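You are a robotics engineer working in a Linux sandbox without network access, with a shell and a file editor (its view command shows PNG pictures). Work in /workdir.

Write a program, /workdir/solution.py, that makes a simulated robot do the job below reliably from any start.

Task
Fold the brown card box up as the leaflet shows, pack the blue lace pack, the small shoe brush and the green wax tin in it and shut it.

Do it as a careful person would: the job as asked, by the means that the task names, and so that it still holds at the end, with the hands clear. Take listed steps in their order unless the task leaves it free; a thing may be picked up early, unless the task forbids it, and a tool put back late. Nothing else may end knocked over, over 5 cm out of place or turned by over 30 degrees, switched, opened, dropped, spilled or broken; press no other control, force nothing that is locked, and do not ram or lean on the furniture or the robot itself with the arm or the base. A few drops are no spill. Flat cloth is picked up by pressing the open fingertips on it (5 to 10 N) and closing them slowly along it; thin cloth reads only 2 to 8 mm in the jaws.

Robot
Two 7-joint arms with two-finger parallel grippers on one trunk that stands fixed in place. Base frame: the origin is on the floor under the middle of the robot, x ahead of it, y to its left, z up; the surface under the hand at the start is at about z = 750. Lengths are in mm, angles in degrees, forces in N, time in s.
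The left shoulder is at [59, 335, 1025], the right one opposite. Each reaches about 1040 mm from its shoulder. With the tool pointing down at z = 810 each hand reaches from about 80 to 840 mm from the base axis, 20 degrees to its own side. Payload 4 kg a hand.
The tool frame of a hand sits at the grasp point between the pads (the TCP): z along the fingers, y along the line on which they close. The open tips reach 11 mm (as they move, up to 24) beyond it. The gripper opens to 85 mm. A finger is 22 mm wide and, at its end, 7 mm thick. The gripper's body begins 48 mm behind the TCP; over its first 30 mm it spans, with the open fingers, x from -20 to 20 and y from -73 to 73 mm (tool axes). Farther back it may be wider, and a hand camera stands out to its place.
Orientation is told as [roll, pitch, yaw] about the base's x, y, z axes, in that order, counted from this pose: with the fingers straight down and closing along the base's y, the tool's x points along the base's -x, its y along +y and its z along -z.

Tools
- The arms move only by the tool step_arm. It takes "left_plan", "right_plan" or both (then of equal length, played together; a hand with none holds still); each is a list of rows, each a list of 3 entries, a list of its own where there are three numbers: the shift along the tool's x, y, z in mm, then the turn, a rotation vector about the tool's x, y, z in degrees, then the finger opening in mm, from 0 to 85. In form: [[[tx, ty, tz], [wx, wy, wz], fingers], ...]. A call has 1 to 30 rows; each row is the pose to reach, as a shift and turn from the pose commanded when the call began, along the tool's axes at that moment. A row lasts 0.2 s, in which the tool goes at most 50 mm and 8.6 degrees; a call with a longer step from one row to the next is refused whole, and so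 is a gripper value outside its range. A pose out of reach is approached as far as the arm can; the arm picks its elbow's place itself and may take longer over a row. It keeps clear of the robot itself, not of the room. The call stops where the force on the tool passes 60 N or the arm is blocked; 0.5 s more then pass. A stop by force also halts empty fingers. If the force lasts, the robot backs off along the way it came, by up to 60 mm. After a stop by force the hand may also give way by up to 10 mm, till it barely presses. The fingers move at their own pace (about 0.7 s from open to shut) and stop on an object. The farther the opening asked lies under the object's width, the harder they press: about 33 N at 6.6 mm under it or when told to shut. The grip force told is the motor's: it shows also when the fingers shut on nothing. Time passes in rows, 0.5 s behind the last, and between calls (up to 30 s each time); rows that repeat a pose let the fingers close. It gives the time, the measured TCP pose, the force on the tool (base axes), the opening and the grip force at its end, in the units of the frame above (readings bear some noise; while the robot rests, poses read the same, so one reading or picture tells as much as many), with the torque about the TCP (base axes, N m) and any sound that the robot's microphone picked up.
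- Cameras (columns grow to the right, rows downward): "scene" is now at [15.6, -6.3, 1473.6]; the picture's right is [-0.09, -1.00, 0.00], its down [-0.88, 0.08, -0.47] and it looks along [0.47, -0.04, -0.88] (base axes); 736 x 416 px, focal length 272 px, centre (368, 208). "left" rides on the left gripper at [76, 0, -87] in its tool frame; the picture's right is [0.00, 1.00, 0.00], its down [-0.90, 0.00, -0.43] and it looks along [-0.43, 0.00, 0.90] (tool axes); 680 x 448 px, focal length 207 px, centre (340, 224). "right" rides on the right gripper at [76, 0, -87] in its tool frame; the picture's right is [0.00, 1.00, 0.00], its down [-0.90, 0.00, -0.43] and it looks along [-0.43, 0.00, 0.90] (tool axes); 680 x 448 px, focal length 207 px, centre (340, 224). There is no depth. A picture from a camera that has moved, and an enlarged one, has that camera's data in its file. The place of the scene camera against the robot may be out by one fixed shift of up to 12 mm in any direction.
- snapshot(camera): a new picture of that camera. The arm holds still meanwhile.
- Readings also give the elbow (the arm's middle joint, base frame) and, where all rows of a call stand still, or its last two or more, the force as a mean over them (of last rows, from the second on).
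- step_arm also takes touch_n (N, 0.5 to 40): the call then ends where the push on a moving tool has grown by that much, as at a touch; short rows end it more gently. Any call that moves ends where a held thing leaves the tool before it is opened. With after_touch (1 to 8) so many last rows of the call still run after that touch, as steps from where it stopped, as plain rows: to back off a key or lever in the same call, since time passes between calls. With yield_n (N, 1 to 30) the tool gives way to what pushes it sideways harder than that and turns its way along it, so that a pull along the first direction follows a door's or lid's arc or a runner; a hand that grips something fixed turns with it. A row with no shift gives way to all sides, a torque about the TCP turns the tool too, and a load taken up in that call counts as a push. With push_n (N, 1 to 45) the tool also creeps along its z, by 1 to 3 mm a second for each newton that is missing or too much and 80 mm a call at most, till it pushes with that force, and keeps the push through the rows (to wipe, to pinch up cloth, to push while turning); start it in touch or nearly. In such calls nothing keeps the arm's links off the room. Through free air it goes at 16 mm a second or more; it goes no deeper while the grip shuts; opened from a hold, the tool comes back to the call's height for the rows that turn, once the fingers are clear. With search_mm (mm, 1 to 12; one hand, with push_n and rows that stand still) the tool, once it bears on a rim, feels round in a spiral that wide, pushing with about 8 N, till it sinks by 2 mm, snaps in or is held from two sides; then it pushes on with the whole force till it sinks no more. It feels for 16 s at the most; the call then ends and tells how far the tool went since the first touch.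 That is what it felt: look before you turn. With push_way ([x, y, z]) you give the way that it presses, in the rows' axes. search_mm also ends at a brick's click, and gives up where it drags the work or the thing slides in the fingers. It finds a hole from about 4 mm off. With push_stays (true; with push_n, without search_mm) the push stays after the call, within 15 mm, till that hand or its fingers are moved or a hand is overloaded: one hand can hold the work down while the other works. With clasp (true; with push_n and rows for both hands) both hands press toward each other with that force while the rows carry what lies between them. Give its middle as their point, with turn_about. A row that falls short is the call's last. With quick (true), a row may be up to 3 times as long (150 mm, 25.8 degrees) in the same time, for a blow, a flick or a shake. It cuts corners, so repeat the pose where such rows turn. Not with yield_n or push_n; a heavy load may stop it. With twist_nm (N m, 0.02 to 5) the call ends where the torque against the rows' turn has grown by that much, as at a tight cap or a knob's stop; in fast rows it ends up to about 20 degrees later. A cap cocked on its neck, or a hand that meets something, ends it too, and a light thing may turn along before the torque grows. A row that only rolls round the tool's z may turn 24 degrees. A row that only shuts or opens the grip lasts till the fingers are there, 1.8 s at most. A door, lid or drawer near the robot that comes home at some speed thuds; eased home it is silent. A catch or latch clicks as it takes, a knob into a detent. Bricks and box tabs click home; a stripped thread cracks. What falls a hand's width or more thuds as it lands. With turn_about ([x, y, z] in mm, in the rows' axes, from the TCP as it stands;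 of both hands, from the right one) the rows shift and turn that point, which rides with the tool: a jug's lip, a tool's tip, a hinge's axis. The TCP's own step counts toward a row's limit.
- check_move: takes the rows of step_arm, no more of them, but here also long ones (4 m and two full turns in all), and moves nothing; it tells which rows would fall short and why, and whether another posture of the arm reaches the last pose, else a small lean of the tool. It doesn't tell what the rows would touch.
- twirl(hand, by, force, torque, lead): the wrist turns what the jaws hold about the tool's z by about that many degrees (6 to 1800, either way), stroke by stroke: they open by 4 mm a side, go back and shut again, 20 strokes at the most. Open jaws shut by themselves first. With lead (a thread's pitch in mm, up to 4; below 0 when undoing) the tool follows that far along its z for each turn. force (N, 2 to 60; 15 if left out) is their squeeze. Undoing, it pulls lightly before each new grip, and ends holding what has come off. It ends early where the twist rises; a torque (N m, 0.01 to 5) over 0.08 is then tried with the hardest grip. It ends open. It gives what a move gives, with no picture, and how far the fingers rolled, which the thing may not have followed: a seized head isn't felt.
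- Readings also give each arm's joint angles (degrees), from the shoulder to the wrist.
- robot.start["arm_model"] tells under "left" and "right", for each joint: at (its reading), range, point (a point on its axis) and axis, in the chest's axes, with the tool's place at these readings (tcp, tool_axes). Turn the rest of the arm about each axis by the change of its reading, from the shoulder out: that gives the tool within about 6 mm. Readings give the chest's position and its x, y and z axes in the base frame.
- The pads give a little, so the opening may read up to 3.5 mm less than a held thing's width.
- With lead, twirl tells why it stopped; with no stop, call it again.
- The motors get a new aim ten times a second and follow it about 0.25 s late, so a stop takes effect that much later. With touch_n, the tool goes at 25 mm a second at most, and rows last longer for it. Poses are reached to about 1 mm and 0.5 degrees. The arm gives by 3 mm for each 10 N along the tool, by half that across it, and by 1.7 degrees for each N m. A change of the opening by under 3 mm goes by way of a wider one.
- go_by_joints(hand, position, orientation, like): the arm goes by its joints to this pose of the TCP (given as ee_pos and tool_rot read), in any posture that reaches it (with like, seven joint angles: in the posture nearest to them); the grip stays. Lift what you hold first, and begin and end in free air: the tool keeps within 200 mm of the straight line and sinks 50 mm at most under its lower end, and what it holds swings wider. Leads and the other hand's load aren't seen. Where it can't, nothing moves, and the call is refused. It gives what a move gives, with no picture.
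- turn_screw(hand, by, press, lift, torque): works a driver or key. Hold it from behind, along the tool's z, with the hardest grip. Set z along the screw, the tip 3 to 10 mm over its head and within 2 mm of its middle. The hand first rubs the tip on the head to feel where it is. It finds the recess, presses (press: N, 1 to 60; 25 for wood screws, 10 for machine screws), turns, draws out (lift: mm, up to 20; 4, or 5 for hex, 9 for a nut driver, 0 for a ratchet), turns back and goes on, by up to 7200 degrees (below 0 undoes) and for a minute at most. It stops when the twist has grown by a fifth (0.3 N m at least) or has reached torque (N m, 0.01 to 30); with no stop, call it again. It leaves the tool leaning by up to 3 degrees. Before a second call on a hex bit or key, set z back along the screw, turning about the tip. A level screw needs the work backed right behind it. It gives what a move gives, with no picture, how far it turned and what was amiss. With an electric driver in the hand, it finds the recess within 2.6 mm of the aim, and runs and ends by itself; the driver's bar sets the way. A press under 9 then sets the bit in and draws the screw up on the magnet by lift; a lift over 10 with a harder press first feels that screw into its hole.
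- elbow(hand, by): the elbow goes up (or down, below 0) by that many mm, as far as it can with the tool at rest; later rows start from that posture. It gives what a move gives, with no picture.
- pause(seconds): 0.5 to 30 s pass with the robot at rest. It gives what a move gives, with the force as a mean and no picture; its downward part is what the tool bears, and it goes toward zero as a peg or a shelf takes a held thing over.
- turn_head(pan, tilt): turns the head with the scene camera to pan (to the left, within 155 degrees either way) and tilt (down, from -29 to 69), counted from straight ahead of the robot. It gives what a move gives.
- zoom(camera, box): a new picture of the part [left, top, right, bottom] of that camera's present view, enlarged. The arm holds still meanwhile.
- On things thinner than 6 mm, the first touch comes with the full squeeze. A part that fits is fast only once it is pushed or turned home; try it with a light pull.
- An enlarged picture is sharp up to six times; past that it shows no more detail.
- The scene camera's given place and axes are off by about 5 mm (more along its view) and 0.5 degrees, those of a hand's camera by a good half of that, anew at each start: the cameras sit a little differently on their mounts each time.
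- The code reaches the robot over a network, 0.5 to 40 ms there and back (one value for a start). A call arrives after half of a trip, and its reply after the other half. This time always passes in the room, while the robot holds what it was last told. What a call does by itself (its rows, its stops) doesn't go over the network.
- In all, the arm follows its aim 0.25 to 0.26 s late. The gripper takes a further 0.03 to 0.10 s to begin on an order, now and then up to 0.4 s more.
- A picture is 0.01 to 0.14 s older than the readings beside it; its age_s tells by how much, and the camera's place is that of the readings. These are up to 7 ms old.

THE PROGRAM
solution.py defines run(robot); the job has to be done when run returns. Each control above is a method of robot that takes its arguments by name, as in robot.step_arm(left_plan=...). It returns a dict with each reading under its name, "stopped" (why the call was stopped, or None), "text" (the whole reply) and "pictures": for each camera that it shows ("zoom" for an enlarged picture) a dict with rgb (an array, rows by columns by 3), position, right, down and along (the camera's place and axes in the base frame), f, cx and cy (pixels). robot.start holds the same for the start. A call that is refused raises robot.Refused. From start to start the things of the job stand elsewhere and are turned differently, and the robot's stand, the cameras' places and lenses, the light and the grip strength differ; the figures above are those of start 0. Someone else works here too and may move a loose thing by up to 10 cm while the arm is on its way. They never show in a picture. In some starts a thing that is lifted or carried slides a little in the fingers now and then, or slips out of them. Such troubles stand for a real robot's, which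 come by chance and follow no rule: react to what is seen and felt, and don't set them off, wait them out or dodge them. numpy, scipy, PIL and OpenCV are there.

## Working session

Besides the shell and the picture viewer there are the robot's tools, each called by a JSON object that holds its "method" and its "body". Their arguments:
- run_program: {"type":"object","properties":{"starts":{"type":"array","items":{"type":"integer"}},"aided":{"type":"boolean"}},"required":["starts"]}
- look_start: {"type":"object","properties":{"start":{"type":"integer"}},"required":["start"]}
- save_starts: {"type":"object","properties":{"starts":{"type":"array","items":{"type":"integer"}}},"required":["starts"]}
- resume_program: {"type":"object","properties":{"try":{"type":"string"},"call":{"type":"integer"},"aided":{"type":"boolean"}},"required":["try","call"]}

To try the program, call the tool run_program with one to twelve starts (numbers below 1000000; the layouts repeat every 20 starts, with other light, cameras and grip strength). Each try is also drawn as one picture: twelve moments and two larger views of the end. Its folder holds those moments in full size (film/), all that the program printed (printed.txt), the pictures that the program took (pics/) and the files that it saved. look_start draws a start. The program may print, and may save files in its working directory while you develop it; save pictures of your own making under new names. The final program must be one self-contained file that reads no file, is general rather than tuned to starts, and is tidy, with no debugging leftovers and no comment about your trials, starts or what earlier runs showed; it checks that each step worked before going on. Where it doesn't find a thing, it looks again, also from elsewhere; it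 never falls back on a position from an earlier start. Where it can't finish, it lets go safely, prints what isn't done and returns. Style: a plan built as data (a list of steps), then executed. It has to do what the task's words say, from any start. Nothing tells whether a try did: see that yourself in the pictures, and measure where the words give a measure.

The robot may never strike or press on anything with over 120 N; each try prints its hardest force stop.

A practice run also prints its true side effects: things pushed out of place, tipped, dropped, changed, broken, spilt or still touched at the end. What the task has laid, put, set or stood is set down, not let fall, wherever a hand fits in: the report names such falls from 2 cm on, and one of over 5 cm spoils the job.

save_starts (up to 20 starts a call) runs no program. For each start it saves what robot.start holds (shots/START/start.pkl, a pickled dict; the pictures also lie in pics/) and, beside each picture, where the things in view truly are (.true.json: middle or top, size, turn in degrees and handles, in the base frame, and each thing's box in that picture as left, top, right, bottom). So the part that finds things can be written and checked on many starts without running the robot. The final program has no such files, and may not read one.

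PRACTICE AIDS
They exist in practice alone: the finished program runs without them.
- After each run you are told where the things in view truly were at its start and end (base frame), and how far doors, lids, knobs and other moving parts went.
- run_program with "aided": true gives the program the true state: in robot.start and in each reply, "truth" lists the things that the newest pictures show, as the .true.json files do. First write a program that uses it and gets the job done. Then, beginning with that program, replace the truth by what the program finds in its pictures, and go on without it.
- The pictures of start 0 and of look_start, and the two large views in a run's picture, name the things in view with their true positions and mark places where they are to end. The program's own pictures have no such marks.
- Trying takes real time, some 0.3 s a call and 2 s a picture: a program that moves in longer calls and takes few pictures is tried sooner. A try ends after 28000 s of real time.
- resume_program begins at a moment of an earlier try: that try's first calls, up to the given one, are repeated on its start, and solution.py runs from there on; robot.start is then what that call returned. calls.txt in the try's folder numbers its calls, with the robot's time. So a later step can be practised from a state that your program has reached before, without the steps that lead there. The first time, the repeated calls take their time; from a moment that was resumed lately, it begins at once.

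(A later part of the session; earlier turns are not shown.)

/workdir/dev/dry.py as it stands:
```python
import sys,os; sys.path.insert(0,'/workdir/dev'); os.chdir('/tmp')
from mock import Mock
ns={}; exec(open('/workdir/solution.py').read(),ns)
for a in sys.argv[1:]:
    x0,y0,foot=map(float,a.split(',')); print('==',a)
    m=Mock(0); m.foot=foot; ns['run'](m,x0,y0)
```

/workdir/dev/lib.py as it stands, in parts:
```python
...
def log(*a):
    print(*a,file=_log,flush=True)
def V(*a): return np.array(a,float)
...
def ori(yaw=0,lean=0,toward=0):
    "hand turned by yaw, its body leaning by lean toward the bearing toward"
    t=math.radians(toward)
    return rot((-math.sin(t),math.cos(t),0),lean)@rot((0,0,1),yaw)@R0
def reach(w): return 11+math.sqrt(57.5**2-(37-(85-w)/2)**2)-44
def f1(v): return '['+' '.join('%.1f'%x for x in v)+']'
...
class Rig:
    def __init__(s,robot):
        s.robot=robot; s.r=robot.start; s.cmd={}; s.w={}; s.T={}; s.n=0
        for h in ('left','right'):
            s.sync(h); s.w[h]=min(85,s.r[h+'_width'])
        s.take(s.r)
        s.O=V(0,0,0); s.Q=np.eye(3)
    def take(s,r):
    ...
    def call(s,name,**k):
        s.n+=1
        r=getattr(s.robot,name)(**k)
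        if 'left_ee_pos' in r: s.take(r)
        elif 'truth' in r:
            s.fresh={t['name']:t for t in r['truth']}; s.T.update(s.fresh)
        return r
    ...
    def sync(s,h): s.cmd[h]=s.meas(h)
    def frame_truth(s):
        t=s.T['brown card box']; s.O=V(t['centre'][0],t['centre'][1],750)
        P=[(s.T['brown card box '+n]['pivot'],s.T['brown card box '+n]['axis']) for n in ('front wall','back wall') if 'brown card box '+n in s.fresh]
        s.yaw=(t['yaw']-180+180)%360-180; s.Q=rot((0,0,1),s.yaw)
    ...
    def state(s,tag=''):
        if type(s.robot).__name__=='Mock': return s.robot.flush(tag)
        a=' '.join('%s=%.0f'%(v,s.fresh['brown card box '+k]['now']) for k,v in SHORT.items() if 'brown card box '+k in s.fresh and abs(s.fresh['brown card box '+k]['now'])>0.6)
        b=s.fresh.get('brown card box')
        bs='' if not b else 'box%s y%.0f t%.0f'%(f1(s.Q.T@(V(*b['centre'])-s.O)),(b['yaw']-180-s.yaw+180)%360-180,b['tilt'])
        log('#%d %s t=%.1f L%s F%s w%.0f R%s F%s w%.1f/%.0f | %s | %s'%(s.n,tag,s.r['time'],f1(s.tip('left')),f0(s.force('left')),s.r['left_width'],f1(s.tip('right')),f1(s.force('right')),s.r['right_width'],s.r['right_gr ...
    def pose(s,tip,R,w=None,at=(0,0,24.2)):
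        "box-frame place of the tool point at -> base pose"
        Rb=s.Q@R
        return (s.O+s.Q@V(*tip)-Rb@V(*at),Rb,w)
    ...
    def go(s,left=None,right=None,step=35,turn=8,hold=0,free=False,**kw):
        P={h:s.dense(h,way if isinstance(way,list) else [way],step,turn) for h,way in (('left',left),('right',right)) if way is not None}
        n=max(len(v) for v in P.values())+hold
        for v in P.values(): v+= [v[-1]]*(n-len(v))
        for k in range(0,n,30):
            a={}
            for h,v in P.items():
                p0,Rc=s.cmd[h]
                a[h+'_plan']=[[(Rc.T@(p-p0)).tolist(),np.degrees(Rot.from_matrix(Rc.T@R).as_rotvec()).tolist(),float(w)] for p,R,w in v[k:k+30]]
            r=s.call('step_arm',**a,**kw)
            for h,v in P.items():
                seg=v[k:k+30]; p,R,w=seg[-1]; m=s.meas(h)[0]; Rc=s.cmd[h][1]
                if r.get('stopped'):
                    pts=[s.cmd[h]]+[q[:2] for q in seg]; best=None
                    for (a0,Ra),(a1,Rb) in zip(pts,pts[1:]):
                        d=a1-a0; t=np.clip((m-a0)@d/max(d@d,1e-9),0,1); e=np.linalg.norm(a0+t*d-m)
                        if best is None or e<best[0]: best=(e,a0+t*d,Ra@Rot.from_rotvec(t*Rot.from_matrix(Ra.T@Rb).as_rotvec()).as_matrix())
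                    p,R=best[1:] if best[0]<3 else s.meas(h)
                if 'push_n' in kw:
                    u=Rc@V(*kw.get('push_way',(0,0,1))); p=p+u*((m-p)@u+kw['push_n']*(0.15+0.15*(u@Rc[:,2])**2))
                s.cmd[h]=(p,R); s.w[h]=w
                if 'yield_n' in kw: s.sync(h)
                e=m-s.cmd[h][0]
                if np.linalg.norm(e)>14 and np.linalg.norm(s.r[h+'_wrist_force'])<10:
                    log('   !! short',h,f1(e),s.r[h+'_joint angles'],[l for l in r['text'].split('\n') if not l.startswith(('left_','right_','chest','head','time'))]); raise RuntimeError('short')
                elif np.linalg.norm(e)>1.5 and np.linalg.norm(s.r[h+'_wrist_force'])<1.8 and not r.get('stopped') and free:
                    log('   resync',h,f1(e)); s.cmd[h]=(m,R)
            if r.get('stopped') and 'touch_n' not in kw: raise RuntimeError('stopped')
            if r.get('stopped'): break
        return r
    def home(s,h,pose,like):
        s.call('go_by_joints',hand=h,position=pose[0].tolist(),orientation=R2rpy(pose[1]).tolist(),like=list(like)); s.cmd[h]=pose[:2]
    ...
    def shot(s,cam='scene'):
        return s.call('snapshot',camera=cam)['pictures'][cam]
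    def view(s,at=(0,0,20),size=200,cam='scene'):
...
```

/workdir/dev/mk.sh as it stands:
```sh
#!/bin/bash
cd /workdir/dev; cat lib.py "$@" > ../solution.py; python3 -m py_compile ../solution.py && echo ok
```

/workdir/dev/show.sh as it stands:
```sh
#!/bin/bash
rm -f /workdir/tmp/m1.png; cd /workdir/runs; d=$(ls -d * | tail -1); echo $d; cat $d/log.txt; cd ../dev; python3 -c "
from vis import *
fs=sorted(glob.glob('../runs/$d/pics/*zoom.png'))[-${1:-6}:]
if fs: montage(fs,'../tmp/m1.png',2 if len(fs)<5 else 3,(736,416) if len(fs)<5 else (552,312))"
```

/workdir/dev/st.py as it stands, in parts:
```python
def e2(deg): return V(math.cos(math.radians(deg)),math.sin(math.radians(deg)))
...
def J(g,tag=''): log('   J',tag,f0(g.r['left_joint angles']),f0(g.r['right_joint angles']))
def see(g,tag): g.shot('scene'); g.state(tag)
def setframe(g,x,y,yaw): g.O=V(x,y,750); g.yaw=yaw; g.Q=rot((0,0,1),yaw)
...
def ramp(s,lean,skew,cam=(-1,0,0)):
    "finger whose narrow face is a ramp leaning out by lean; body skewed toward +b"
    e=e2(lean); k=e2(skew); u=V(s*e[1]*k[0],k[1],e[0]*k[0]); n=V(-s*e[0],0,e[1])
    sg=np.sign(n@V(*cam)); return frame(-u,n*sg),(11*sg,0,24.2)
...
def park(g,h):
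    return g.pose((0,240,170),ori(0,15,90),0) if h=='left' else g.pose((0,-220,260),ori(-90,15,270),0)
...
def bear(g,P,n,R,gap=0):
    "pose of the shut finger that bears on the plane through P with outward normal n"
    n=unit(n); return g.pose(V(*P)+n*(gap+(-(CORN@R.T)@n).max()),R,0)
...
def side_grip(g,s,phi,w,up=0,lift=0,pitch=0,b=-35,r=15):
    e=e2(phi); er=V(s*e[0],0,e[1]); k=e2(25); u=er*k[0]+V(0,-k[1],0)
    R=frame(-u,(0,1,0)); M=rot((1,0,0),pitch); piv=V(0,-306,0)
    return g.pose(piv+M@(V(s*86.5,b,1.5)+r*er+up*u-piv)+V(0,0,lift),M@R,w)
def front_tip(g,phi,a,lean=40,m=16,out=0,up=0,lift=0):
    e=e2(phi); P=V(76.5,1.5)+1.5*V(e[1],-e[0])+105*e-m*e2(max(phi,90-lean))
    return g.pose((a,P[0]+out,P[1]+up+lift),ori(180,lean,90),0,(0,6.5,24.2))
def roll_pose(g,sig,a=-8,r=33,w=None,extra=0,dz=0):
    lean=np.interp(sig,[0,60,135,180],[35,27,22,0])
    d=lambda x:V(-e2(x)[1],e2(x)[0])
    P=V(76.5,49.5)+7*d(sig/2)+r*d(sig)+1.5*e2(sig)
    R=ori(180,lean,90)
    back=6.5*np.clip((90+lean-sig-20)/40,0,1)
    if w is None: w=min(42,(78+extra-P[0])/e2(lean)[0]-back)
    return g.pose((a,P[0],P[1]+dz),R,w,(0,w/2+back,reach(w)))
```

```bash
cd /workdir/dev; ./show.sh; tail -2 ../runs/024_start0/calls.txt | cut -c1-100
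```

```text
024_start0
   frame [430.0 -148.0 750.0] 0.0
#7 press t=46.8 L[-0.9 237.2 169.8] F[0 1 1] w0 R[0.1 -36.0 8.6] F[-1.6 -1.8 18.5] w0.3/22 | SF=47 SN=46 | box[0.0 0.0 1.0] y0 t0
   resync left [1.4 0.5 1.8]
#10 over t=52.7 L[64.1 39.0 24.6] F[8 1 10] w0 R[-0.4 -35.3 8.3] F[-3.9 -0.7 19.2] w0.3/23 | SF=142 SN=46 EbF=-14 EfF=-14 | box[0.0 0.0 1.0] y0 t0
#12 held t=58.2 L[62.2 39.3 22.2] F[6 0 7] w0 R[-0.5 -35.3 8.3] F[-2.4 -1.3 19.1] w0.3/23 | SF=147 SN=46 EbF=-28 EfF=-28 | box[-1.0 0.0 1.0] y0 t0
#14 rest t=60.8 L[118.5 38.7 102.6] F[-0 0 -0] w0 R[-0.4 -35.3 8.3] F[-3.2 -1.9 20.0] w0.3/23 | SF=85 SN=46 EbF=-12 EfF=-12 | box[-1.0 0.0 1.0] y0 t0
   resync left [-0.2 -0.1 -1.7]
#18 over t=67.9 L[-59.8 30.3 22.3] F[-10 5 15] w0 R[3.4 -35.6 8.3] F[1.0 -0.1 17.9] w0.3/22 | SF=85 SN=144 EbF=-12 EbN=-18 EfF=-12 EfN=-18 | box[4.0 0.0 1.0] y-1 t0
#20 held t=73.4 L[-57.2 30.3 18.8] F[-6 1 8] w0 R[3.4 -35.7 8.3] F[2.1 -0.6 17.2] w0.3/22 | SF=85 SN=150 EbF=-12 EbN=-42 EfF=-12 EfN=-42 | box[5.0 0.0 1.0] y-1 t0
#22 rest t=76.1 L[-119.5 31.6 103.4] F[-1 0 -1] w0 R[3.4 -35.7 8.3] F[2.0 -0.6 18.3] w0.3/23 | SF=85 SN=86 EbF=-12 EbN=-18 EfF=-12 EfN=-18 | box[5.0 0.0 1.0] y-1 t0
   frame [435.0 -148.0 750.0] -1.0
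   resync left [-1.3 0.9 -0.7]
#28 ear t=81.6 L[-58.2 38.7 24.4] F[1 0 -0] w0 R[0.0 -36.7 8.3] F[1.7 -2.0 18.5] w0.3/23 | SF=85 SN=82 EbF=-12 EbN=-18 EfF=-12 EfN=156 WT=1 | box[1.0 -1.0 1.0] y-1 t0
#31 rest t=85.3 L[-60.2 112.6 99.9] F[-0 -0 0] w0 R[-0.1 -36.7 8.3] F[1.7 -3.0 18.3] w0.3/24 | SF=85 SN=80 EbF=-12 EbN=-18 EfF=-12 EfN=84 WT=1 | box[1.0 -1.0 1.0] y-1 t0
   resync left [1.8 0.3 2.0]
#35 ear t=91.8 L[58.0 38.1 22.7] F[-1 0 0] w0 R[-0.2 -36.6 8.3] F[2.2 -1.7 18.4] w0.3/23 | SF=82 SN=80 EbF=-12 EbN=-18 EfF=152 EfN=84 WT=1 | box[1.0 -1.0 1.0] y-1 t0
#38 rest t=95.5 L[59.9 111.6 97.3] F[0 -0 -1] w0 R[-0.2 -36.6 8.3] F[2.0 -1.5 18.3] w0.3/23 | SF=80 SN=80 EbF=-12 EbN=-18 EfF=82 EfN=84 WT=1 | box[1.0 -1.0 1.0] y-1 t0
#41 swap t=98.1 L[-1.6 238.3 169.6] F[-0 0 0] w0 R[0.3 -150.7 130.1] F[0.1 -0.9 -0.2] w0.3/26 | SF=80 SN=80 EbF=-12 EbN=-18 WT=1 | box[0.0 -1.0 2.0] y-1 t0
   frame [435.0 -149.0 750.0] -2.0
#46 press t=103.6 L[0.5 49.8 2.6] F[-3 5 16] w0 R[2.7 -149.2 130.0] F[-0.6 -0.7 0.0] w0.3/26 | SF=80 SN=80 EbF=-12 EbN=-18 EfF=82 EfN=84 WT=1 | box[0.0 0.0 1.0] y0 t0
#49 ear t=109.8 L[0.7 49.4 2.6] F[-3 4 17] w0 R[-61.6 -42.6 23.5] F[0.5 -0.3 -0.1] w0.3/26 | SF=80 SN=80 EbF=-12 EbN=156 EfF=82 EfN=84 WT=1 | box[0.0 -1.0 1.0] y0 t0
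#52 rest t=114.5 L[0.9 49.3 2.6] F[-3 4 17] w0 R[-66.1 -110.6 97.5] F[0.6 0.3 -0.3] w0.3/26 | SF=80 SN=80 EbN=87 EfF=82 EfN=84 WT=1 | box[0.0 -1.0 1.0] y0 t0
#56 ear t=121.1 L[1.1 49.0 2.6] F[-3 3 16] w0 R[60.8 -43.9 23.4] F[-0.4 -0.4 0.0] w0.3/26 | SF=79 SN=80 EbF=154 EbN=87 EfF=82 EfN=84 WT=1 | box[1.0 -1.0 1.0] y0 t0
#59 rest t=125.8 L[1.2 48.9 2.6] F[-1 5 16] w0 R[66.5 -109.5 98.6] F[0.4 -0.2 -0.4] w0.3/26 | SF=78 SN=80 EbF=86 EbN=87 EfF=82 EfN=84 WT=1 | box[1.0 -1.0 1.0] y0 t0
#61 done t=129.3 L[-0.8 239.6 168.3] F[0 -1 -0] w0 R[0.8 -220.3 260.0] F[-1.1 -0.2 1.0] w0.3/26 | EbF=86 EbN=87 EfF=82 EfN=84 WT=1 | box[0.0 -1.0 2.0] y0 t0
96 129.4 s snapshot
97 129.4 s zoom
```

```bash
cd /workdir/dev; cat >> st.py <<'E'
def reframe(g):
    if type(g.robot).__name__!='Mock': g.shot('scene'); g.frame_truth(); log('   frame',f1(g.O),g.yaw)
def nudge(g,s,top):
    R,at=ramp(s,18,12); b=20
    def on(phi,gap=0,up=0,side=0):
        e=e2(phi); n=V(s*e[1],0,-e[0]); r=30
        return bear(g,V(s*(86.5+r*e[0]),b+side,1.5+r*e[1]+up)+1.5*n,n,R,gap)
    g.go(left=[on(90,20,90,40),on(90,20,25),on(90,16)],free=True)
    g.go(left=[on(top)],step=6,hold=3); see(g,'nudge')
    g.go(left=[on(90,16),on(90,20,80)],step=20); see(g,'rest')
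def front(g):
    s=1; 
    g.go(right=side_grip(g,s,82,34,up=90))
    g.go(right=[side_grip(g,s,82,34,up=70),side_grip(g,s,82,34)],left=front_tip(g,0,50,out=40,up=110),free=True,hold=1)
    g.go(right=[side_grip(g,s,82,w) for w in (24,14,0)],hold=2); see(g,'grip')
    g.go(right=side_grip(g,s,84,0,pitch=4.2,lift=2),left=[front_tip(g,0,50,out=25,up=60),front_tip(g,0,50,out=18,lift=23)],step=15); see(g,'lift')
    g.go(left=front_tip(g,0,50,lift=23)); see(g,'under')
    for chunk in ((4,8,12,16,20,25,30),(38,46,54,62,70,78)):
        f=lambda p:max(0,1-p/20)
        g.go(left=[front_tip(g,p,50,lift=23*f(p)) for p in chunk],right=[side_grip(g,s,89-5*f(p),0,pitch=4.2*f(p),lift=2*f(p)-4*(1-f(p))) for p in chunk]); see(g,'fw%d'%chunk[-1])
    g.view((0,60,20),350)
def roll(g):
    g.go(left=[roll_pose(g,0,30,w=20)]+[roll_pose(g,x,20) for x in (10,20,30)]); see(g,'r30')
    g.go(left=[roll_pose(g,x,10) for x in (40,50,60,70,80,90)]); see(g,'r90'); g.view((0,60,20),300)
    g.go(left=[roll_pose(g,x,0) for x in (100,110,120,135)]); see(g,'r135'); g.view((0,60,20),300)
    g.go(left=[roll_pose(g,x) for x in (145,155,165,175)]); see(g,'r175')
    g.go(left=[roll_pose(g,180,w=0)],hold=3); see(g,'pinch'); g.view((0,60,20),300)
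E
cat > e2.py <<'E'
def run(robot,x0=435,y0=-150):
    g=Rig(robot); g.shot('scene'); setframe(g,x0,y0,-2)
    if type(robot).__name__=='Mock':
        g.go(right=park(g,'right'),left=park(g,'left')); g.state('pre')
    else: g.w['right']=0; g.w['left']=0
    nudge(g,-1,98); g.go(left=park(g,'left')); reframe(g)
    g.home('left',g.pose((0,240,170),ori(180,15,90)),[20,30,0,100,0,45,-20]); J(g)
    front(g); roll(g)
    for k,v in g.fresh.items():
        if 'pivot' in v: log(k,f1(g.Q.T@(V(*v['pivot'])-g.O)))
    g.go(left=[roll_pose(g,180,w=30),roll_pose(g,180,w=30,dz=60)],step=20); see(g,'off'); g.view((0,60,20),300)
E
./mk.sh st.py e2.py; python3 dry.py 430,-150,660 | grep -E "BAD|==|ear"
```

```text
ok
== 430,-150,660
```

{"method": "resume_program", "body": {"try": "024_start0", "call": 97, "aided": true}}

```text
start 0: the program crashed; ended at 165 s after 29 calls; force stops 0; side effects: kit box front is still touched; kit box inner is still touched; kit box left side is still touched; picture: runs/025_start0/film.png
truly, at the start (base frame, mm): brown card box middle [478.0, -141.0, 751.0], turned 169.0 degrees; blue lace pack middle [572.0, 273.0, 759.0], turned 110.0 degrees; brown card box inside top [478.0, -143.0, 753.0], turned 169.0 degrees; small shoe brush middle [479.0, 139.0, 760.0], turned -42.0 degrees; green wax tin middle [315.0, 201.0, 760.0], turned 30.0 degrees; brown card box back wall middle [460.0, -240.0, 751.0], turned to -0.0 degrees (shut 90.0, open 0.0); brown card box left side middle [587.0, -162.0, 751.0], turned to 0.0 degrees (shut 90.0, open 0.0); brown card box left back ear middle [568.0, -260.0, 751.0], turned to 0.0 degrees (shut 90.0, open 0.0); brown card box front wall middle [497.0, -42.0, 751.0], turned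 to -0.0 degrees (shut 90.0, open 0.0); brown card box right side middle [370.0, -120.0, 751.0], turned to 0.0 degrees (shut 90.0, open 0.0); brown card box left front ear middle [606.0, -61.0, 751.0], turned to -0.0 degrees (shut 90.0, open 0.0); brown card box lid middle [442.0, -334.0, 751.0], turned to 0.0 degrees (shut 90.0, open 0.0); brown card box right back ear middle [351.0, -219.0, 751.0], turned to 0.0 degrees (shut 90.0, open 0.0); brown card box left lid wing middle [540.0, -355.0, 751.0], turned to 0.0 degrees (shut 90.0, open 0.0); brown card box wall top middle [502.0, -15.0, 751.0], turned to -0.0 degrees (shut 90.0, open 0.0); brown card box inner wall middle [507.0, 11.0, 751.0], turned to 0.0 degrees (shut 90.0, open 0.0)
truly, at the end (base frame, mm): brown card box middle [445.0, -152.0, 751.0], turned 177.0 degrees; blue lace pack middle [572.0, 273.0, 759.0], turned 110.0 degrees; brown card box inside top [445.0, -153.0, 753.0], turned 177.0 degrees; small shoe brush middle [479.0, 139.0, 760.0], turned -42.0 degrees; green wax tin middle [315.0, 201.0, 760.0], turned 30.0 degrees; brown card box wall top middle [449.0, -78.0, 799.0], turned to 96.9 degrees (shut 90.0, open 0.0); brown card box inner wall middle [447.0, -103.0, 788.0], turned to 19.7 degrees (shut 90.0, open 0.0); brown card box front wall middle [449.0, -75.0, 776.0], turned to 89.9 degrees (shut 90.0, open 0.0); brown card box left back ear middle [500.0, -230.0, 775.0], turned to 85.8 degrees (shut 90.0, open 0.0); brown card box left side middle [531.0, -156.0, 776.0], turned to 90.0 degrees (shut 90.0, open 0.0); brown card box left front ear middle [506.0, -82.0, 776.0], turned to 90.0 degrees (shut 90.0, open 0.0); brown card box right front ear middle [392.0, -76.0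, 775.0], turned to 92.3 degrees (shut 90.0, open 0.0); brown card box back wall middle [439.0, -252.0, 752.0], turned to 0.0 degrees (shut 90.0, open 0.0); brown card box right side middle [358.0, -147.0, 776.0], turned to 90.3 degrees (shut 90.0, open 0.0); brown card box right back ear middle [381.0, -223.0, 775.0], turned to 86.4 degrees (shut 90.0, open 0.0); brown card box left lid wing middle [534.0, -356.0, 752.0], turned to 0.5 degrees (shut 90.0, open 0.0)
truly, parts that move: brown card box back wall turns from 90 (shut) to 0 (open) degrees: -0 at the start, -0.2 to 1.2 on the way, 0 at the end; brown card box left side turns from 90 (shut) to 0 (open) degrees: 0 at the start, 0 to 146.7 on the way, 90 at the end; brown card box left back ear turns from 90 (shut) to 0 (open) degrees: 0 at the start, -27.9 to 154.2 on the way, 85.8 at the end; brown card box front wall turns from 90 (shut) to 0 (open) degrees: -0 at the start, -0 to 90.6 on the way, 89.9 at the end; brown card box right side turns from 90 (shut) to 0 (open) degrees: 0 at the start, 0 to 150.2 on the way, 90.3 at the end; brown card box left front ear turns from 90 (shut) to 0 (open) degrees: -0 at the start, -27.9 to 152.4 on the way, 90 at the end; brown card box lid turns from 90 (shut) to 0 (open) degrees: 0 at the start, -0.2 to 0.8 on the way, -0.1 at the end; brown card box right back ear turns from 90 (shut) to 0 (open) degrees: 0 at the start, -42.1 to 156.2 on the way, 86.4 at the end
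Traceback (most recent call last):
  File "solution.py", line 243, in run
    front(g); roll(g)
              ~~~~^^^
  File "solution.py", line 233, in roll
    g.go(left=[roll_pose(g,x,0) for x in (100,110,120,135)]); see(g,'r135'); g.view((0,60,20),300)
    ~~~~^^^^^^^^^^^^^^^^^^^^^^^^^^^^^^^^^^^^^^^^^^^^^^^^^^^^
  File "solution.py", line 101, in go
    if r.get('stopped') and 'touch_n' not in kw: raise RuntimeError('stopped')
                                                 ^^^^^^^^^^^^^^^^^^^^^^^^^^^^^
RuntimeError: stopped
```

```bash
cd /workdir/dev; ./show.sh; tail -2 ../runs/025_start0/calls.txt | cut -c1-100
```

```text
025_start0
#4 nudge t=134.1 L[-94.8 20.0 33.6] F[0 -0 0] w0 R[0.6 -219.3 259.9] F[-1.3 0.2 0.9] w0.0/26 | SF=78 SN=80 EbF=86 EbN=86 EfF=82 EfN=84 WT=1 | box[10.0 -0.7 1.0] y-2 t0
#6 rest t=136.0 L[-119.3 20.7 113.0] F[-0 0 -0] w0 R[0.6 -219.3 259.9] F[-0.0 0.2 -0.3] w0.0/26 | SF=78 SN=80 EbF=86 EbN=86 EfF=82 EfN=84 WT=1 | box[10.0 -0.7 1.0] y-2 t0
   frame [445.0 -151.0 750.0] -4.0
   J  [15 24 -9 98 -13 54 -10] [-53 17 -44 96 -3 74 99]
#13 grip t=152.7 L[50.4 216.2 93.4] F[1 -1 -0] w0 R[88.7 -34.4 17.7] F[-0.3 -0.2 -0.5] w2.7/28 | SF=82 SN=80 EbF=86 EbN=86 EfF=82 WT=1 | box[-0.1 1.0 2.0] y0 t0
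#15 lift t=154.8 L[49.8 194.0 6.2] F[-1 -0 0] w0 R[88.6 -36.8 38.9] F[-0.5 0.4 -0.6] w2.7/28 | BW=1 SF=81 EbF=86 EbN=86 EfF=82 EfN=84 WT=1 LID=1 | box[0.1 -1.0 21.0] y0 t5
#17 under t=155.6 L[50.5 176.5 6.3] F[0 0 -1] w0 R[88.7 -36.6 38.9] F[0.5 0.0 -0.1] w2.7/27 | BW=1 SF=81 EbF=86 EbN=86 EfF=82 EfN=84 WT=1 LID=1 | box[0.0 0.0 21.0] y0 t5
#19 fw30 t=157.5 L[49.6 162.7 36.0] F[1 1 -1] w0 R[87.4 -33.8 17.8] F[-2.6 -0.2 12.0] w3.1/28 | SF=89 EbF=86 EbN=86 EfF=82 EfN=84 FW=24 WT=9 IW=8 | box[0.0 0.0 2.0] y0 t0
#21 fw78 t=159.2 L[50.0 102.3 83.8] F[0 1 -1] w0 R[87.7 -33.8 17.7] F[-2.3 -1.8 12.3] w3.1/27 | SF=89 EbF=86 EbN=86 EfF=88 EfN=85 FW=72 WT=8 IW=7 | box[0.9 1.1 2.0] y0 t0
#25 r30 t=160.6 L[20.3 72.5 80.1] F[0 3 3] w15 R[87.5 -33.9 17.7] F[-2.4 -0.8 10.6] w3.1/28 | SF=89 SN=80 EbF=86 EbN=86 EfF=90 EfN=92 FW=91 WT=14 IW=11 | box[0.0 0.0 1.0] y0 t0
#27 r90 t=162.9 L[10.9 57.6 47.5] F[1 0 3] w43 R[87.3 -34.0 17.7] F[-2.5 -0.8 11.4] w3.4/28 | SF=89 SN=85 EbF=86 EbN=86 EfF=90 EfN=98 FW=90 WT=67 IW=11 | box[0.0 0.0 1.0] y1 t0
   stopped: stopped in row 4 (left hand): the held thing left the tool; the commanded pose is now the measured one
125 162.9 s zoom
126 164.6 s step_arm
```

View /workdir/tmp/m1.png

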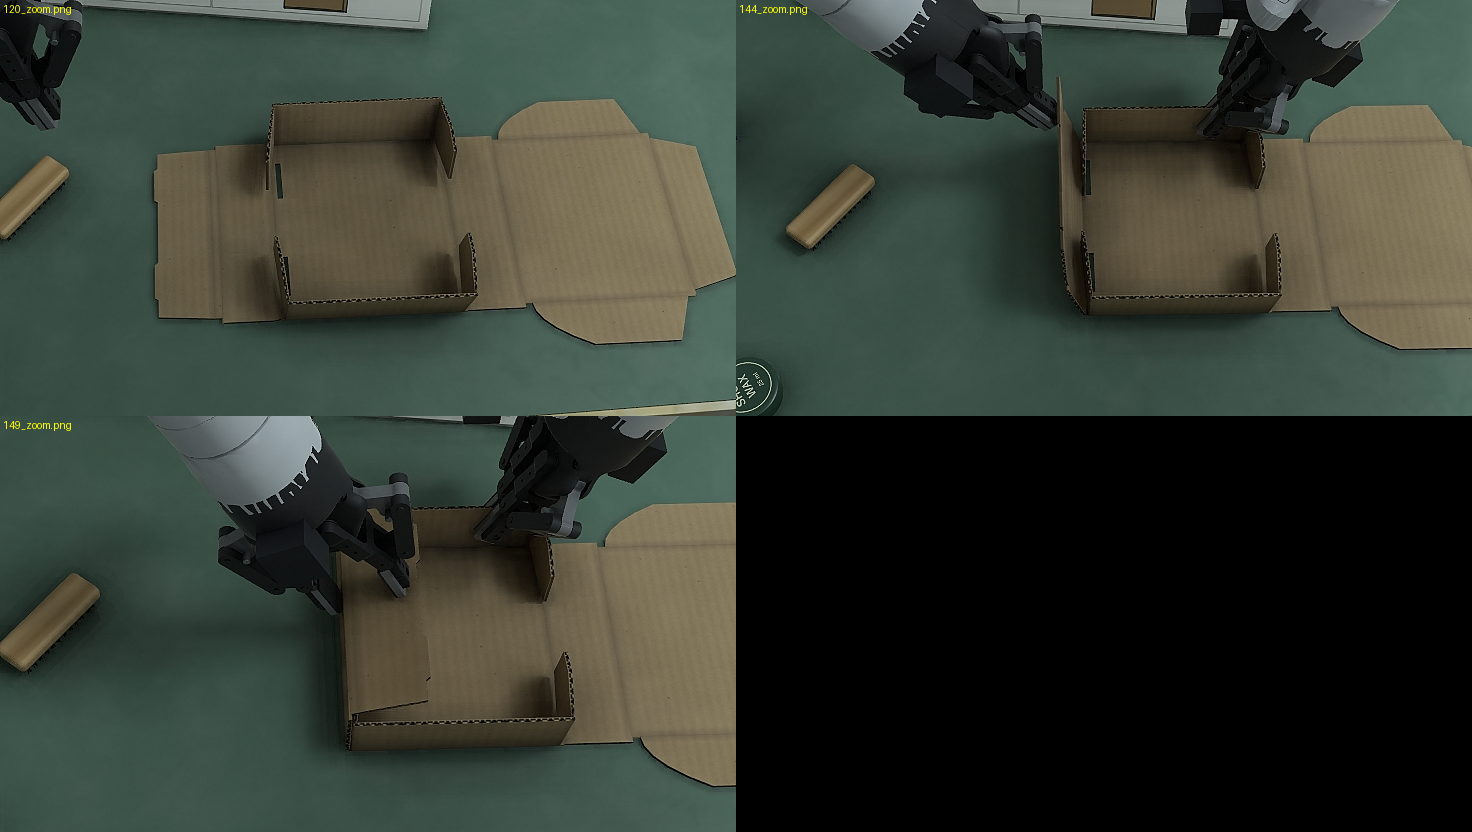

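```bash
cd /workdir/dev; python3 - <<'E'
s=open('lib.py').read()
s=s.replace('''        for k in range(0,n,30):
            a={}''','''        k=0
        while k<n:
            a={}''')
s=s.replace('''            r=s.call('step_arm',**a,**kw)
''','''            r=s.call('step_arm',**a,**kw)
            if 'left the tool' in (r.get('stopped') or ''):
                import re
                k+=max(1,int(re.search(r'row (\\d+)',r['stopped']).group(1))-1); k=min(k,n-1)
                for h in P: s.sync(h)
                continue
''')
s=s.replace('''            if r.get('stopped'): break
''','''            if r.get('stopped'): break
            k+=30
''')
open('lib.py','w').write(s)
E
cat > e2.py <<'E'
def run(robot,x0=445,y0=-151):
    g=Rig(robot); g.shot('scene'); setframe(g,x0,y0,-4)
    g.w['right']=0; g.w['left']=42
    g.cmd['left']=roll_pose(g,90,10)[:2]
    g.go(left=[roll_pose(g,x,0) for x in (100,110,120,135)]); see(g,'r135'); g.view((0,60,20),300)
    g.go(left=[roll_pose(g,x) for x in (145,155)]); see(g,'r155')
    g.go(left=[roll_pose(g,x) for x in (165,175)]); see(g,'r175')
    g.go(left=[roll_pose(g,180,w=0)],hold=3); see(g,'pinch'); g.view((0,60,20),300)
    for k,v in g.fresh.items():
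        if 'pivot' in v: log(k,f1(g.Q.T@(V(*v['pivot'])-g.O)))
    g.go(left=[roll_pose(g,180,w=30),roll_pose(g,180,w=30,dz=60)],step=20); see(g,'off'); g.view((0,60,20),300)
E
./mk.sh st.py e2.py
```

```text
ok
```

{"method": "resume_program", "body": {"try": "025_start0", "call": 125, "aided": true}}

```text
start 0: the program ran to its end; ended at 171 s after 17 calls; force stops 0; side effects: kit box left side is still touched; picture: runs/026_start0/film.png
truly, at the start (base frame, mm): brown card box middle [478.0, -141.0, 751.0], turned 169.0 degrees; blue lace pack middle [572.0, 273.0, 759.0], turned 110.0 degrees; brown card box inside top [478.0, -143.0, 753.0], turned 169.0 degrees; small shoe brush middle [479.0, 139.0, 760.0], turned -42.0 degrees; green wax tin middle [315.0, 201.0, 760.0], turned 30.0 degrees; brown card box back wall middle [460.0, -240.0, 751.0], turned to -0.0 degrees (shut 90.0, open 0.0); brown card box left side middle [587.0, -162.0, 751.0], turned to 0.0 degrees (shut 90.0, open 0.0); brown card box left back ear middle [568.0, -260.0, 751.0], turned to 0.0 degrees (shut 90.0, open 0.0); brown card box front wall middle [497.0, -42.0, 751.0], turned to -0.0 degrees (shut 90.0, open 0.0); brown card box right side middle [370.0, -120.0, 751.0], turned to 0.0 degrees (shut 90.0, open 0.0); brown card box left front ear middle [606.0, -61.0, 751.0], turned to -0.0 degrees (shut 90.0, open 0.0); brown card box lid middle [442.0, -334.0, 751.0], turned to 0.0 degrees (shut 90.0, open 0.0); brown card box right back ear middle [351.0, -219.0, 751.0], turned to 0.0 degrees (shut 90.0, open 0.0); brown card box left lid wing middle [540.0, -355.0, 751.0], turned to 0.0 degrees (shut 90.0, open 0.0); brown card box wall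 top middle [502.0, -15.0, 751.0], turned to -0.0 degrees (shut 90.0, open 0.0); brown card box inner wall middle [507.0, 11.0, 751.0], turned to 0.0 degrees (shut 90.0, open 0.0)
truly, at the end (base frame, mm): brown card box middle [445.0, -151.0, 751.0], turned 177.0 degrees; blue lace pack middle [572.0, 273.0, 759.0], turned 110.0 degrees; brown card box inside top [445.0, -153.0, 753.0], turned 177.0 degrees; small shoe brush middle [479.0, 139.0, 760.0], turned -42.0 degrees; green wax tin middle [315.0, 201.0, 760.0], turned 30.0 degrees; brown card box inner wall middle [450.0, -64.0, 811.0], turned to 31.2 degrees (shut 90.0, open 0.0); brown card box left back ear middle [500.0, -230.0, 776.0], turned to 85.8 degrees (shut 90.0, open 0.0); brown card box left side middle [531.0, -156.0, 776.0], turned to 89.6 degrees (shut 90.0, open 0.0); brown card box wall top middle [451.0, -46.0, 792.0], turned to 55.7 degrees (shut 90.0, open 0.0); brown card box front wall middle [450.0, -59.0, 770.0], turned to 51.2 degrees (shut 90.0, open 0.0); brown card box right front ear middle [391.0, -72.0, 777.0], turned to 85.0 degrees (shut 90.0, open 0.0); brown card box left front ear middle [507.0, -80.0, 776.0], turned to 87.0 degrees (shut 90.0, open 0.0); brown card box back wall middle [439.0, -252.0, 751.0], turned to -0.0 degrees (shut 90.0, open 0.0); brown card box right side middle [357.0, -146.0, 776.0], turned to 87.1 degrees (shut 90.0, open 0.0); brown card box right back ear middle [380.0, -222.0, 777.0], turned to 86.3 degrees (shut 90.0, open 0.0); brown card box left lid wing middle [533.0, -356.0, 752.0], turned to 0.5 degrees (shut 90.0, open 0.0)
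truly, parts that move: brown card box back wall turns from 90 (shut) to 0 (open) degrees: -0 at the start, -0 to 1.2 on the way, -0 at the end; brown card box left side turns from 90 (shut) to 0 (open) degrees: 0 at the start, 0 to 90 on the way, 89.6 at the end; brown card box left back ear turns from 90 (shut) to 0 (open) degrees: 0 at the start, 0 to 85.9 on the way, 85.8 at the end; brown card box front wall turns from 90 (shut) to 0 (open) degrees: -0 at the start, -0 to 90.6 on the way, 51.2 at the end; brown card box right side turns from 90 (shut) to 0 (open) degrees: 0 at the start, 0 to 90.5 on the way, 87.1 at the end; brown card box left front ear turns from 90 (shut) to 0 (open) degrees: -0 at the start, -0 to 90.1 on the way, 87 at the end; brown card box lid turns from 90 (shut) to 0 (open) degrees: 0 at the start, -0.1 to 0.8 on the way, -0.1 at the end; brown card box right back ear turns from 90 (shut) to 0 (open) degrees: 0 at the start, 0 to 86.6 on the way, 86.3 at the end
```

```bash
cd /workdir/dev; ./show.sh; tail -2 ../runs/026_start0/calls.txt | cut -c1-100
```

```text
026_start0
   stopped: stopped in row 4 (left hand): the held thing left the tool; the commanded pose is now the measured one
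   stopped: stopped in row 1 (left hand): the held thing left the tool; the commanded pose is now the measured one
#5 r135 t=166.5 L[2.3 60.4 25.4] F[1 -0 6] w35 R[86.9 -33.8 17.8] F[-0.7 -0.1 -1.6] w3.1/28 | SF=90 SN=90 EbF=86 EbN=86 EfF=90 EfN=92 FW=90 WT=98 IW=24 | box[0.0 0.0 1.0] y1 t0
#9 r155 t=167.5 L[-4.6 65.2 21.4] F[3 -1 5] w24 R[84.7 -32.6 17.9] F[-3.5 0.8 -0.2] w3.1/28 | SF=90 SN=90 EbF=86 EbN=86 EfF=90 EfN=91 FW=90 WT=98 IW=51 | box[-3.0 -0.2 1.0] y2 t0
#11 r175 t=168.4 L[-4.4 68.7 22.2] F[1 -2 8] w20 R[84.7 -32.6 17.9] F[-3.7 0.7 0.0] w3.1/28 | SF=90 SN=90 EbF=86 EbN=86 EfF=90 EfN=90 FW=90 WT=97 IW=60 | box[-3.0 -0.2 1.0] y1 t0
#13 pinch t=169.7 L[-4.3 68.9 22.9] F[2 2 11] w20 R[84.8 -32.7 17.8] F[-4.0 0.9 0.1] w3.1/28 | SF=90 SN=90 EbF=86 EbN=86 EfF=90 EfN=90 FW=89 WT=97 IW=61 | box[-3.0 -0.2 1.0] y1 t0
brown card box wall top [-4.4 76.9 49.0]
brown card box inner wall [-4.0 70.9 49.0]
brown card box front wall [-4.4 76.9 1.0]
brown card box left back ear [85.2 -71.2 26.0]
brown card box left side [84.1 1.9 1.0]
brown card box right front ear [-90.2 71.9 26.0]
brown card box left front ear [82.0 74.9 26.0]
brown card box back wall [-0.7 -76.2 1.0]
brown card box right side [-89.1 -1.2 1.0]
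brown card box right back ear [-87.0 -75.2 26.0]
brown card box left lid wing [83.8 -194.6 2.0]
#16 off t=171.1 L[-7.9 82.7 74.3] F[1 -1 -1] w30 R[87.0 -34.1 17.8] F[-0.4 0.2 -0.2] w2.7/27 | SF=90 SN=87 EbF=86 EbN=86 EfF=87 EfN=85 FW=51 WT=56 IW=31 | box[0.0 0.0 2.0] y1 t0
141 171.1 s snapshot
142 171.1 s zoom
```

View /workdir/tmp/m1.png

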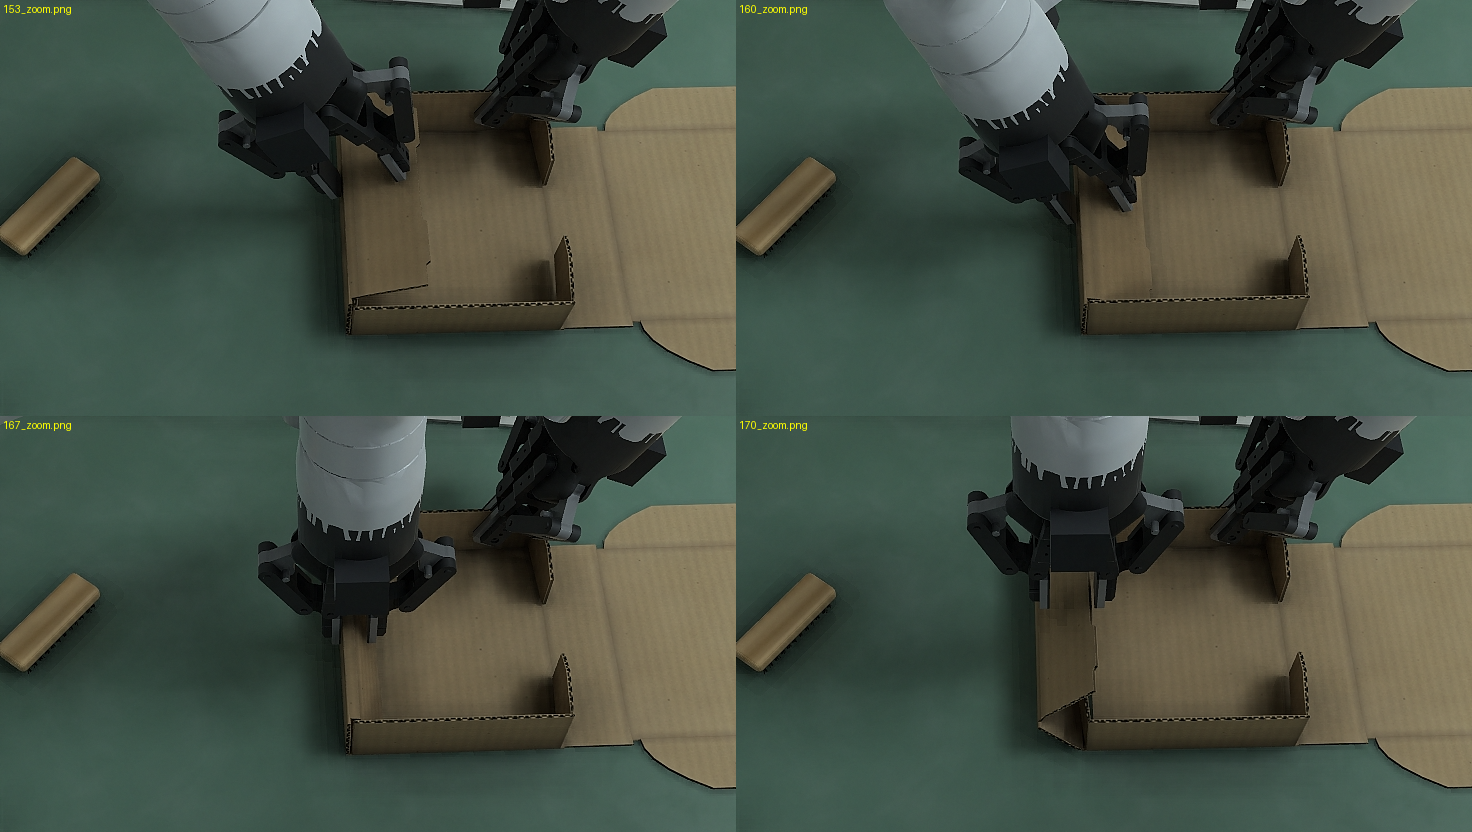

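```bash
cd /workdir/dev; python3 - <<'E'
s=open('lib.py').read()
s=s.replace('''                for h in P: s.sync(h)
''','''                for h in ('left','right'):
                    if h not in P: P[h]=[(*s.cmd[h],s.w[h])]*n
                    s.sync(h)
''')
open('lib.py','w').write(s)
s=open('st.py').read()
a=s.index('def roll_pose'); b=s.index('def reframe')
s=s[:a]+'''def roll_pose(g,sig,a=-8,w=None,extra=2,dz=0):
    lean=np.interp(sig,[0,60,110,150],[35,27,20,0]); r=np.interp(sig,[60,120],[33,42])
    d=lambda x:V(-e2(x)[1],e2(x)[0])
    P=V(76.5,49.3)+7*d(min(97,sig*0.85))+r*d(sig)+1.5*e2(sig)
    R=ori(180,lean,90)
    back=6.5*np.clip((90+lean-sig-10)/20,0,1)
    if w is None: w=min(52,(78+extra-P[0])/e2(lean)[0]-back)
    return g.pose((a,P[0],P[1]+dz),R,w,(0,w/2+back,reach(w)))
def wall_pinch(g,w,cmd,z=8,lean=0,a=-8,b=78):
    return g.pose((a,b,z),ori(180,lean,90),cmd,(0,-w/2,reach(w)))
'''+s[b:]
open('st.py','w').write(s)
E
cat > e2.py <<'E'
def run(robot,x0=445,y0=-151):
    g=Rig(robot); g.shot('scene'); setframe(g,x0,y0,-4)
    g.w['right']=0; g.w['left']=42
    g.cmd['left']=g.pose((10,0,0),ori(0))[:2]; g.sync('left'); g.cmd['right']=side_grip(g,1,89,0,lift=-4)[:2]
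    g.go(left=[roll_pose(g,x,0) for x in (100,110,120,130,140)]); see(g,'r140'); g.view((0,60,20),300)
    g.go(left=[roll_pose(g,x,0) for x in (146,152)]); see(g,'r152')
    for w in (26,22,18,14,10):
        g.go(left=wall_pinch(g,max(w,g.r['left_width']-5),w-5,a=0),hold=1); see(g,'w%d'%w)
    if g.r['left_width']>13:
        for lean in (4,8,12,0):
            g.go(left=wall_pinch(g,g.r['left_width'],0,a=0,lean=lean),hold=1); see(g,'lean%d'%lean)
    g.view((0,60,20),300)
    for k,v in g.fresh.items():
        if 'pivot' in v and 'wall' in k: log(k,f1(g.Q.T@(V(*v['pivot'])-g.O)))
    g.go(left=[wall_pinch(g,10,26,a=0)],hold=2); see(g,'open')
    g.go(left=[wall_pinch(g,10,26,a=0,z=70)],step=20); see(g,'off'); g.view((0,60,20),300)
E
./mk.sh st.py e2.py
```

```text
ok
```

{"method": "resume_program", "body": {"try": "025_start0", "call": 125, "aided": true}}

```text
start 0: the program ran to its end; ended at 179 s after 31 calls; force stops 0; side effects: kit box left side is still touched; picture: runs/027_start0/film.png
truly, at the start (base frame, mm): brown card box middle [478.0, -141.0, 751.0], turned 169.0 degrees; blue lace pack middle [572.0, 273.0, 759.0], turned 110.0 degrees; brown card box inside top [478.0, -143.0, 753.0], turned 169.0 degrees; small shoe brush middle [479.0, 139.0, 760.0], turned -42.0 degrees; green wax tin middle [315.0, 201.0, 760.0], turned 30.0 degrees; brown card box back wall middle [460.0, -240.0, 751.0], turned to -0.0 degrees (shut 90.0, open 0.0); brown card box left side middle [587.0, -162.0, 751.0], turned to 0.0 degrees (shut 90.0, open 0.0); brown card box left back ear middle [568.0, -260.0, 751.0], turned to 0.0 degrees (shut 90.0, open 0.0); brown card box front wall middle [497.0, -42.0, 751.0], turned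 to -0.0 degrees (shut 90.0, open 0.0); brown card box right side middle [370.0, -120.0, 751.0], turned to 0.0 degrees (shut 90.0, open 0.0); brown card box left front ear middle [606.0, -61.0, 751.0], turned to -0.0 degrees (shut 90.0, open 0.0); brown card box lid middle [442.0, -334.0, 751.0], turned to 0.0 degrees (shut 90.0, open 0.0); brown card box right back ear middle [351.0, -219.0, 751.0], turned to 0.0 degrees (shut 90.0, open 0.0); brown card box left lid wing middle [540.0, -355.0, 751.0], turned to 0.0 degrees (shut 90.0, open 0.0); brown card box wall top middle [502.0, -15.0, 751.0], turned to -0.0 degrees (shut 90.0, open 0.0); brown card box inner wall middle [507.0, 11.0, 751.0], turned to 0.0 degrees (shut 90.0, open 0.0)
truly, at the end (base frame, mm): brown card box middle [446.0, -150.0, 752.0], turned 176.0 degrees; blue lace pack middle [572.0, 273.0, 759.0], turned 110.0 degrees; brown card box inside top [446.0, -152.0, 753.0], turned 176.0 degrees; small shoe brush middle [479.0, 139.0, 760.0], turned -42.0 degrees; green wax tin middle [315.0, 201.0, 760.0], turned 30.0 degrees; brown card box wall top middle [450.0, -77.0, 800.0], turned to 79.6 degrees (shut 90.0, open 0.0); brown card box left back ear middle [501.0, -229.0, 776.0], turned to 85.8 degrees (shut 90.0, open 0.0); brown card box left side middle [532.0, -156.0, 776.0], turned to 89.3 degrees (shut 90.0, open 0.0); brown card box inner wall middle [450.0, -81.0, 777.0], turned to 99.4 degrees (shut 90.0, open 0.0); brown card box front wall middle [451.0, -74.0, 776.0], turned to 89.5 degrees (shut 90.0, open 0.0); brown card box right front ear middle [393.0, -73.0, 776.0], turned to 89.6 degrees (shut 90.0, open 0.0); brown card box left front ear middle [508.0, -81.0,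 776.0], turned to 89.6 degrees (shut 90.0, open 0.0); brown card box back wall middle [439.0, -251.0, 752.0], turned to 0.1 degrees (shut 90.0, open 0.0); brown card box right side middle [359.0, -145.0, 776.0], turned to 89.1 degrees (shut 90.0, open 0.0); brown card box right back ear middle [381.0, -221.0, 776.0], turned to 86.4 degrees (shut 90.0, open 0.0); brown card box left lid wing middle [533.0, -355.0, 752.0], turned to 0.5 degrees (shut 90.0, open 0.0)
truly, parts that move: brown card box back wall turns from 90 (shut) to 0 (open) degrees: -0 at the start, -0.5 to 0.1 on the way, 0.1 at the end; brown card box left side turns from 90 (shut) to 0 (open) degrees: 0 at the start, 0 to 90 on the way, 89.3 at the end; brown card box left back ear turns from 90 (shut) to 0 (open) degrees: 0 at the start, 0 to 85.8 on the way, 85.8 at the end; brown card box front wall turns from 90 (shut) to 0 (open) degrees: -0 at the start, -0 to 90.5 on the way, 89.5 at the end; brown card box right side turns from 90 (shut) to 0 (open) degrees: 0 at the start, 0 to 90.4 on the way, 89.1 at the end; brown card box left front ear turns from 90 (shut) to 0 (open) degrees: -0 at the start, -0 to 90 on the way, 89.6 at the end; brown card box lid turns from 90 (shut) to 0 (open) degrees: 0 at the start, 0 to 0 on the way, 0 at the end; brown card box right back ear turns from 90 (shut) to 0 (open) degrees: 0 at the start, 0 to 86.4 on the way, 86.4 at the end
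```

```bash
cd /workdir/dev; ./show.sh; tail -1 $(ls -d ../runs/* | tail -1)/calls.txt | cut -c1-100
```

```text
027_start0
#3 r140 t=165.1 L[-0.7 59.0 13.7] F[-0 -1 2] w42 R[87.0 -33.8 17.7] F[-2.1 -1.9 11.2] w3.1/28 | SF=90 SN=90 EbF=86 EbN=86 EfF=90 EfN=92 FW=90 WT=97 IW=38 | box[0.0 0.0 1.0] y1 t0
#7 r152 t=166.0 L[-0.1 62.9 12.1] F[-1 -2 4] w31 R[87.4 -33.6 17.7] F[-2.8 -0.6 11.5] w3.1/28 | SF=90 SN=90 EbF=86 EbN=86 EfF=90 EfN=91 FW=90 WT=97 IW=50 | box[0.0 0.0 1.0] y1 t0
#9 w26 t=167.0 L[0.2 66.4 11.0] F[-2 4 11] w25 R[87.4 -33.5 17.7] F[-1.8 -0.8 9.4] w3.1/28 | SF=90 SN=90 EbF=86 EbN=86 EfF=90 EfN=90 FW=90 WT=96 IW=61 | box[0.9 1.1 1.0] y1 t0
#11 w22 t=168.4 L[0.3 67.4 11.2] F[-1 4 9] w23 R[87.6 -33.6 17.7] F[-1.1 -1.8 9.5] w3.1/27 | SF=90 SN=90 EbF=86 EbN=86 EfF=90 EfN=90 FW=89 WT=94 IW=67 | box[1.0 0.1 1.0] y1 t0
#13 w18 t=169.4 L[0.2 68.2 11.1] F[-1 2 10] w22 R[87.7 -33.6 17.7] F[-1.7 -2.0 10.5] w3.1/28 | SF=90 SN=89 EbF=86 EbN=86 EfF=90 EfN=90 FW=89 WT=88 IW=75 | box[1.0 0.1 1.0] y1 t0
#15 w14 t=170.8 L[0.2 69.4 11.4] F[-1 3 9] w19 R[87.7 -33.6 17.7] F[-0.6 -1.0 10.9] w3.1/27 | SF=90 SN=89 EbF=86 EbN=86 EfF=90 EfN=90 FW=89 WT=80 IW=86 | box[1.0 0.1 1.0] y1 t0
#17 w10 t=171.8 L[0.1 70.2 11.5] F[0 1 9] w17 R[87.7 -33.6 17.7] F[-1.3 -0.9 10.5] w3.1/28 | SF=90 SN=89 EbF=86 EbN=86 EfF=90 EfN=90 FW=89 WT=76 IW=93 | box[1.0 0.1 1.0] y1 t0
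#19 lean4 t=173.2 L[0.4 72.6 10.9] F[-1 3 10] w11 R[87.7 -34.3 17.7] F[-2.6 -3.2 11.0] w3.1/28 | SF=90 SN=89 EbF=86 EbN=86 EfF=90 EfN=90 FW=90 WT=70 IW=109 | box[1.0 0.1 1.0] y1 t0
#21 lean8 t=174.1 L[0.4 72.2 11.0] F[1 -5 6] w12 R[87.3 -34.2 17.9] F[-2.8 -0.9 10.4] w3.1/28 | SF=90 SN=89 EbF=86 EbN=86 EfF=90 EfN=90 FW=90 WT=69 IW=108 | box[1.0 0.1 2.0] y0 t0
#23 lean12 t=175.1 L[0.4 71.4 10.9] F[3 -5 6] w15 R[87.2 -33.9 18.4] F[-2.1 -0.1 11.0] w3.1/28 | SF=90 SN=89 EbF=86 EbN=86 EfF=90 EfN=90 FW=89 WT=68 IW=105 | box[-0.1 1.0 2.0] y0 t0
    heard: click, click
#25 lean0 t=176.7 L[0.8 74.1 9.8] F[-1 5 7] w10 R[87.5 -33.4 17.7] F[-0.8 -0.8 7.9] w3.1/27 | SF=89 SN=89 EbF=86 EbN=86 EfF=90 EfN=90 FW=90 WT=80 IW=101 | box[0.9 1.1 1.0] y0 t0
brown card box inner wall [0.1 70.2 51.0]
brown card box front wall [-0.4 77.2 1.0]
brown card box wall top [-0.4 77.2 49.0]
brown card box back wall [1.3 -76.1 1.0]
#28 open t=177.9 L[-1.2 73.6 6.0] F[-1 0 0] w26 R[87.5 -33.4 17.7] F[-1.6 -0.9 9.7] w3.1/28 | SF=89 SN=89 EbF=86 EbN=86 EfF=90 EfN=90 FW=90 WT=80 IW=99 | box[0.9 1.1 2.0] y0 t0
#30 off t=179.2 L[-0.6 72.2 68.1] F[-0 -1 -0] w26 R[87.6 -33.4 17.7] F[-1.4 -0.8 9.7] w3.1/28 | SF=89 SN=89 EbF=86 EbN=86 EfF=90 EfN=90 FW=90 WT=80 IW=99 | box[0.9 1.1 2.0] y0 t0
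156 179.2 s zoom
```

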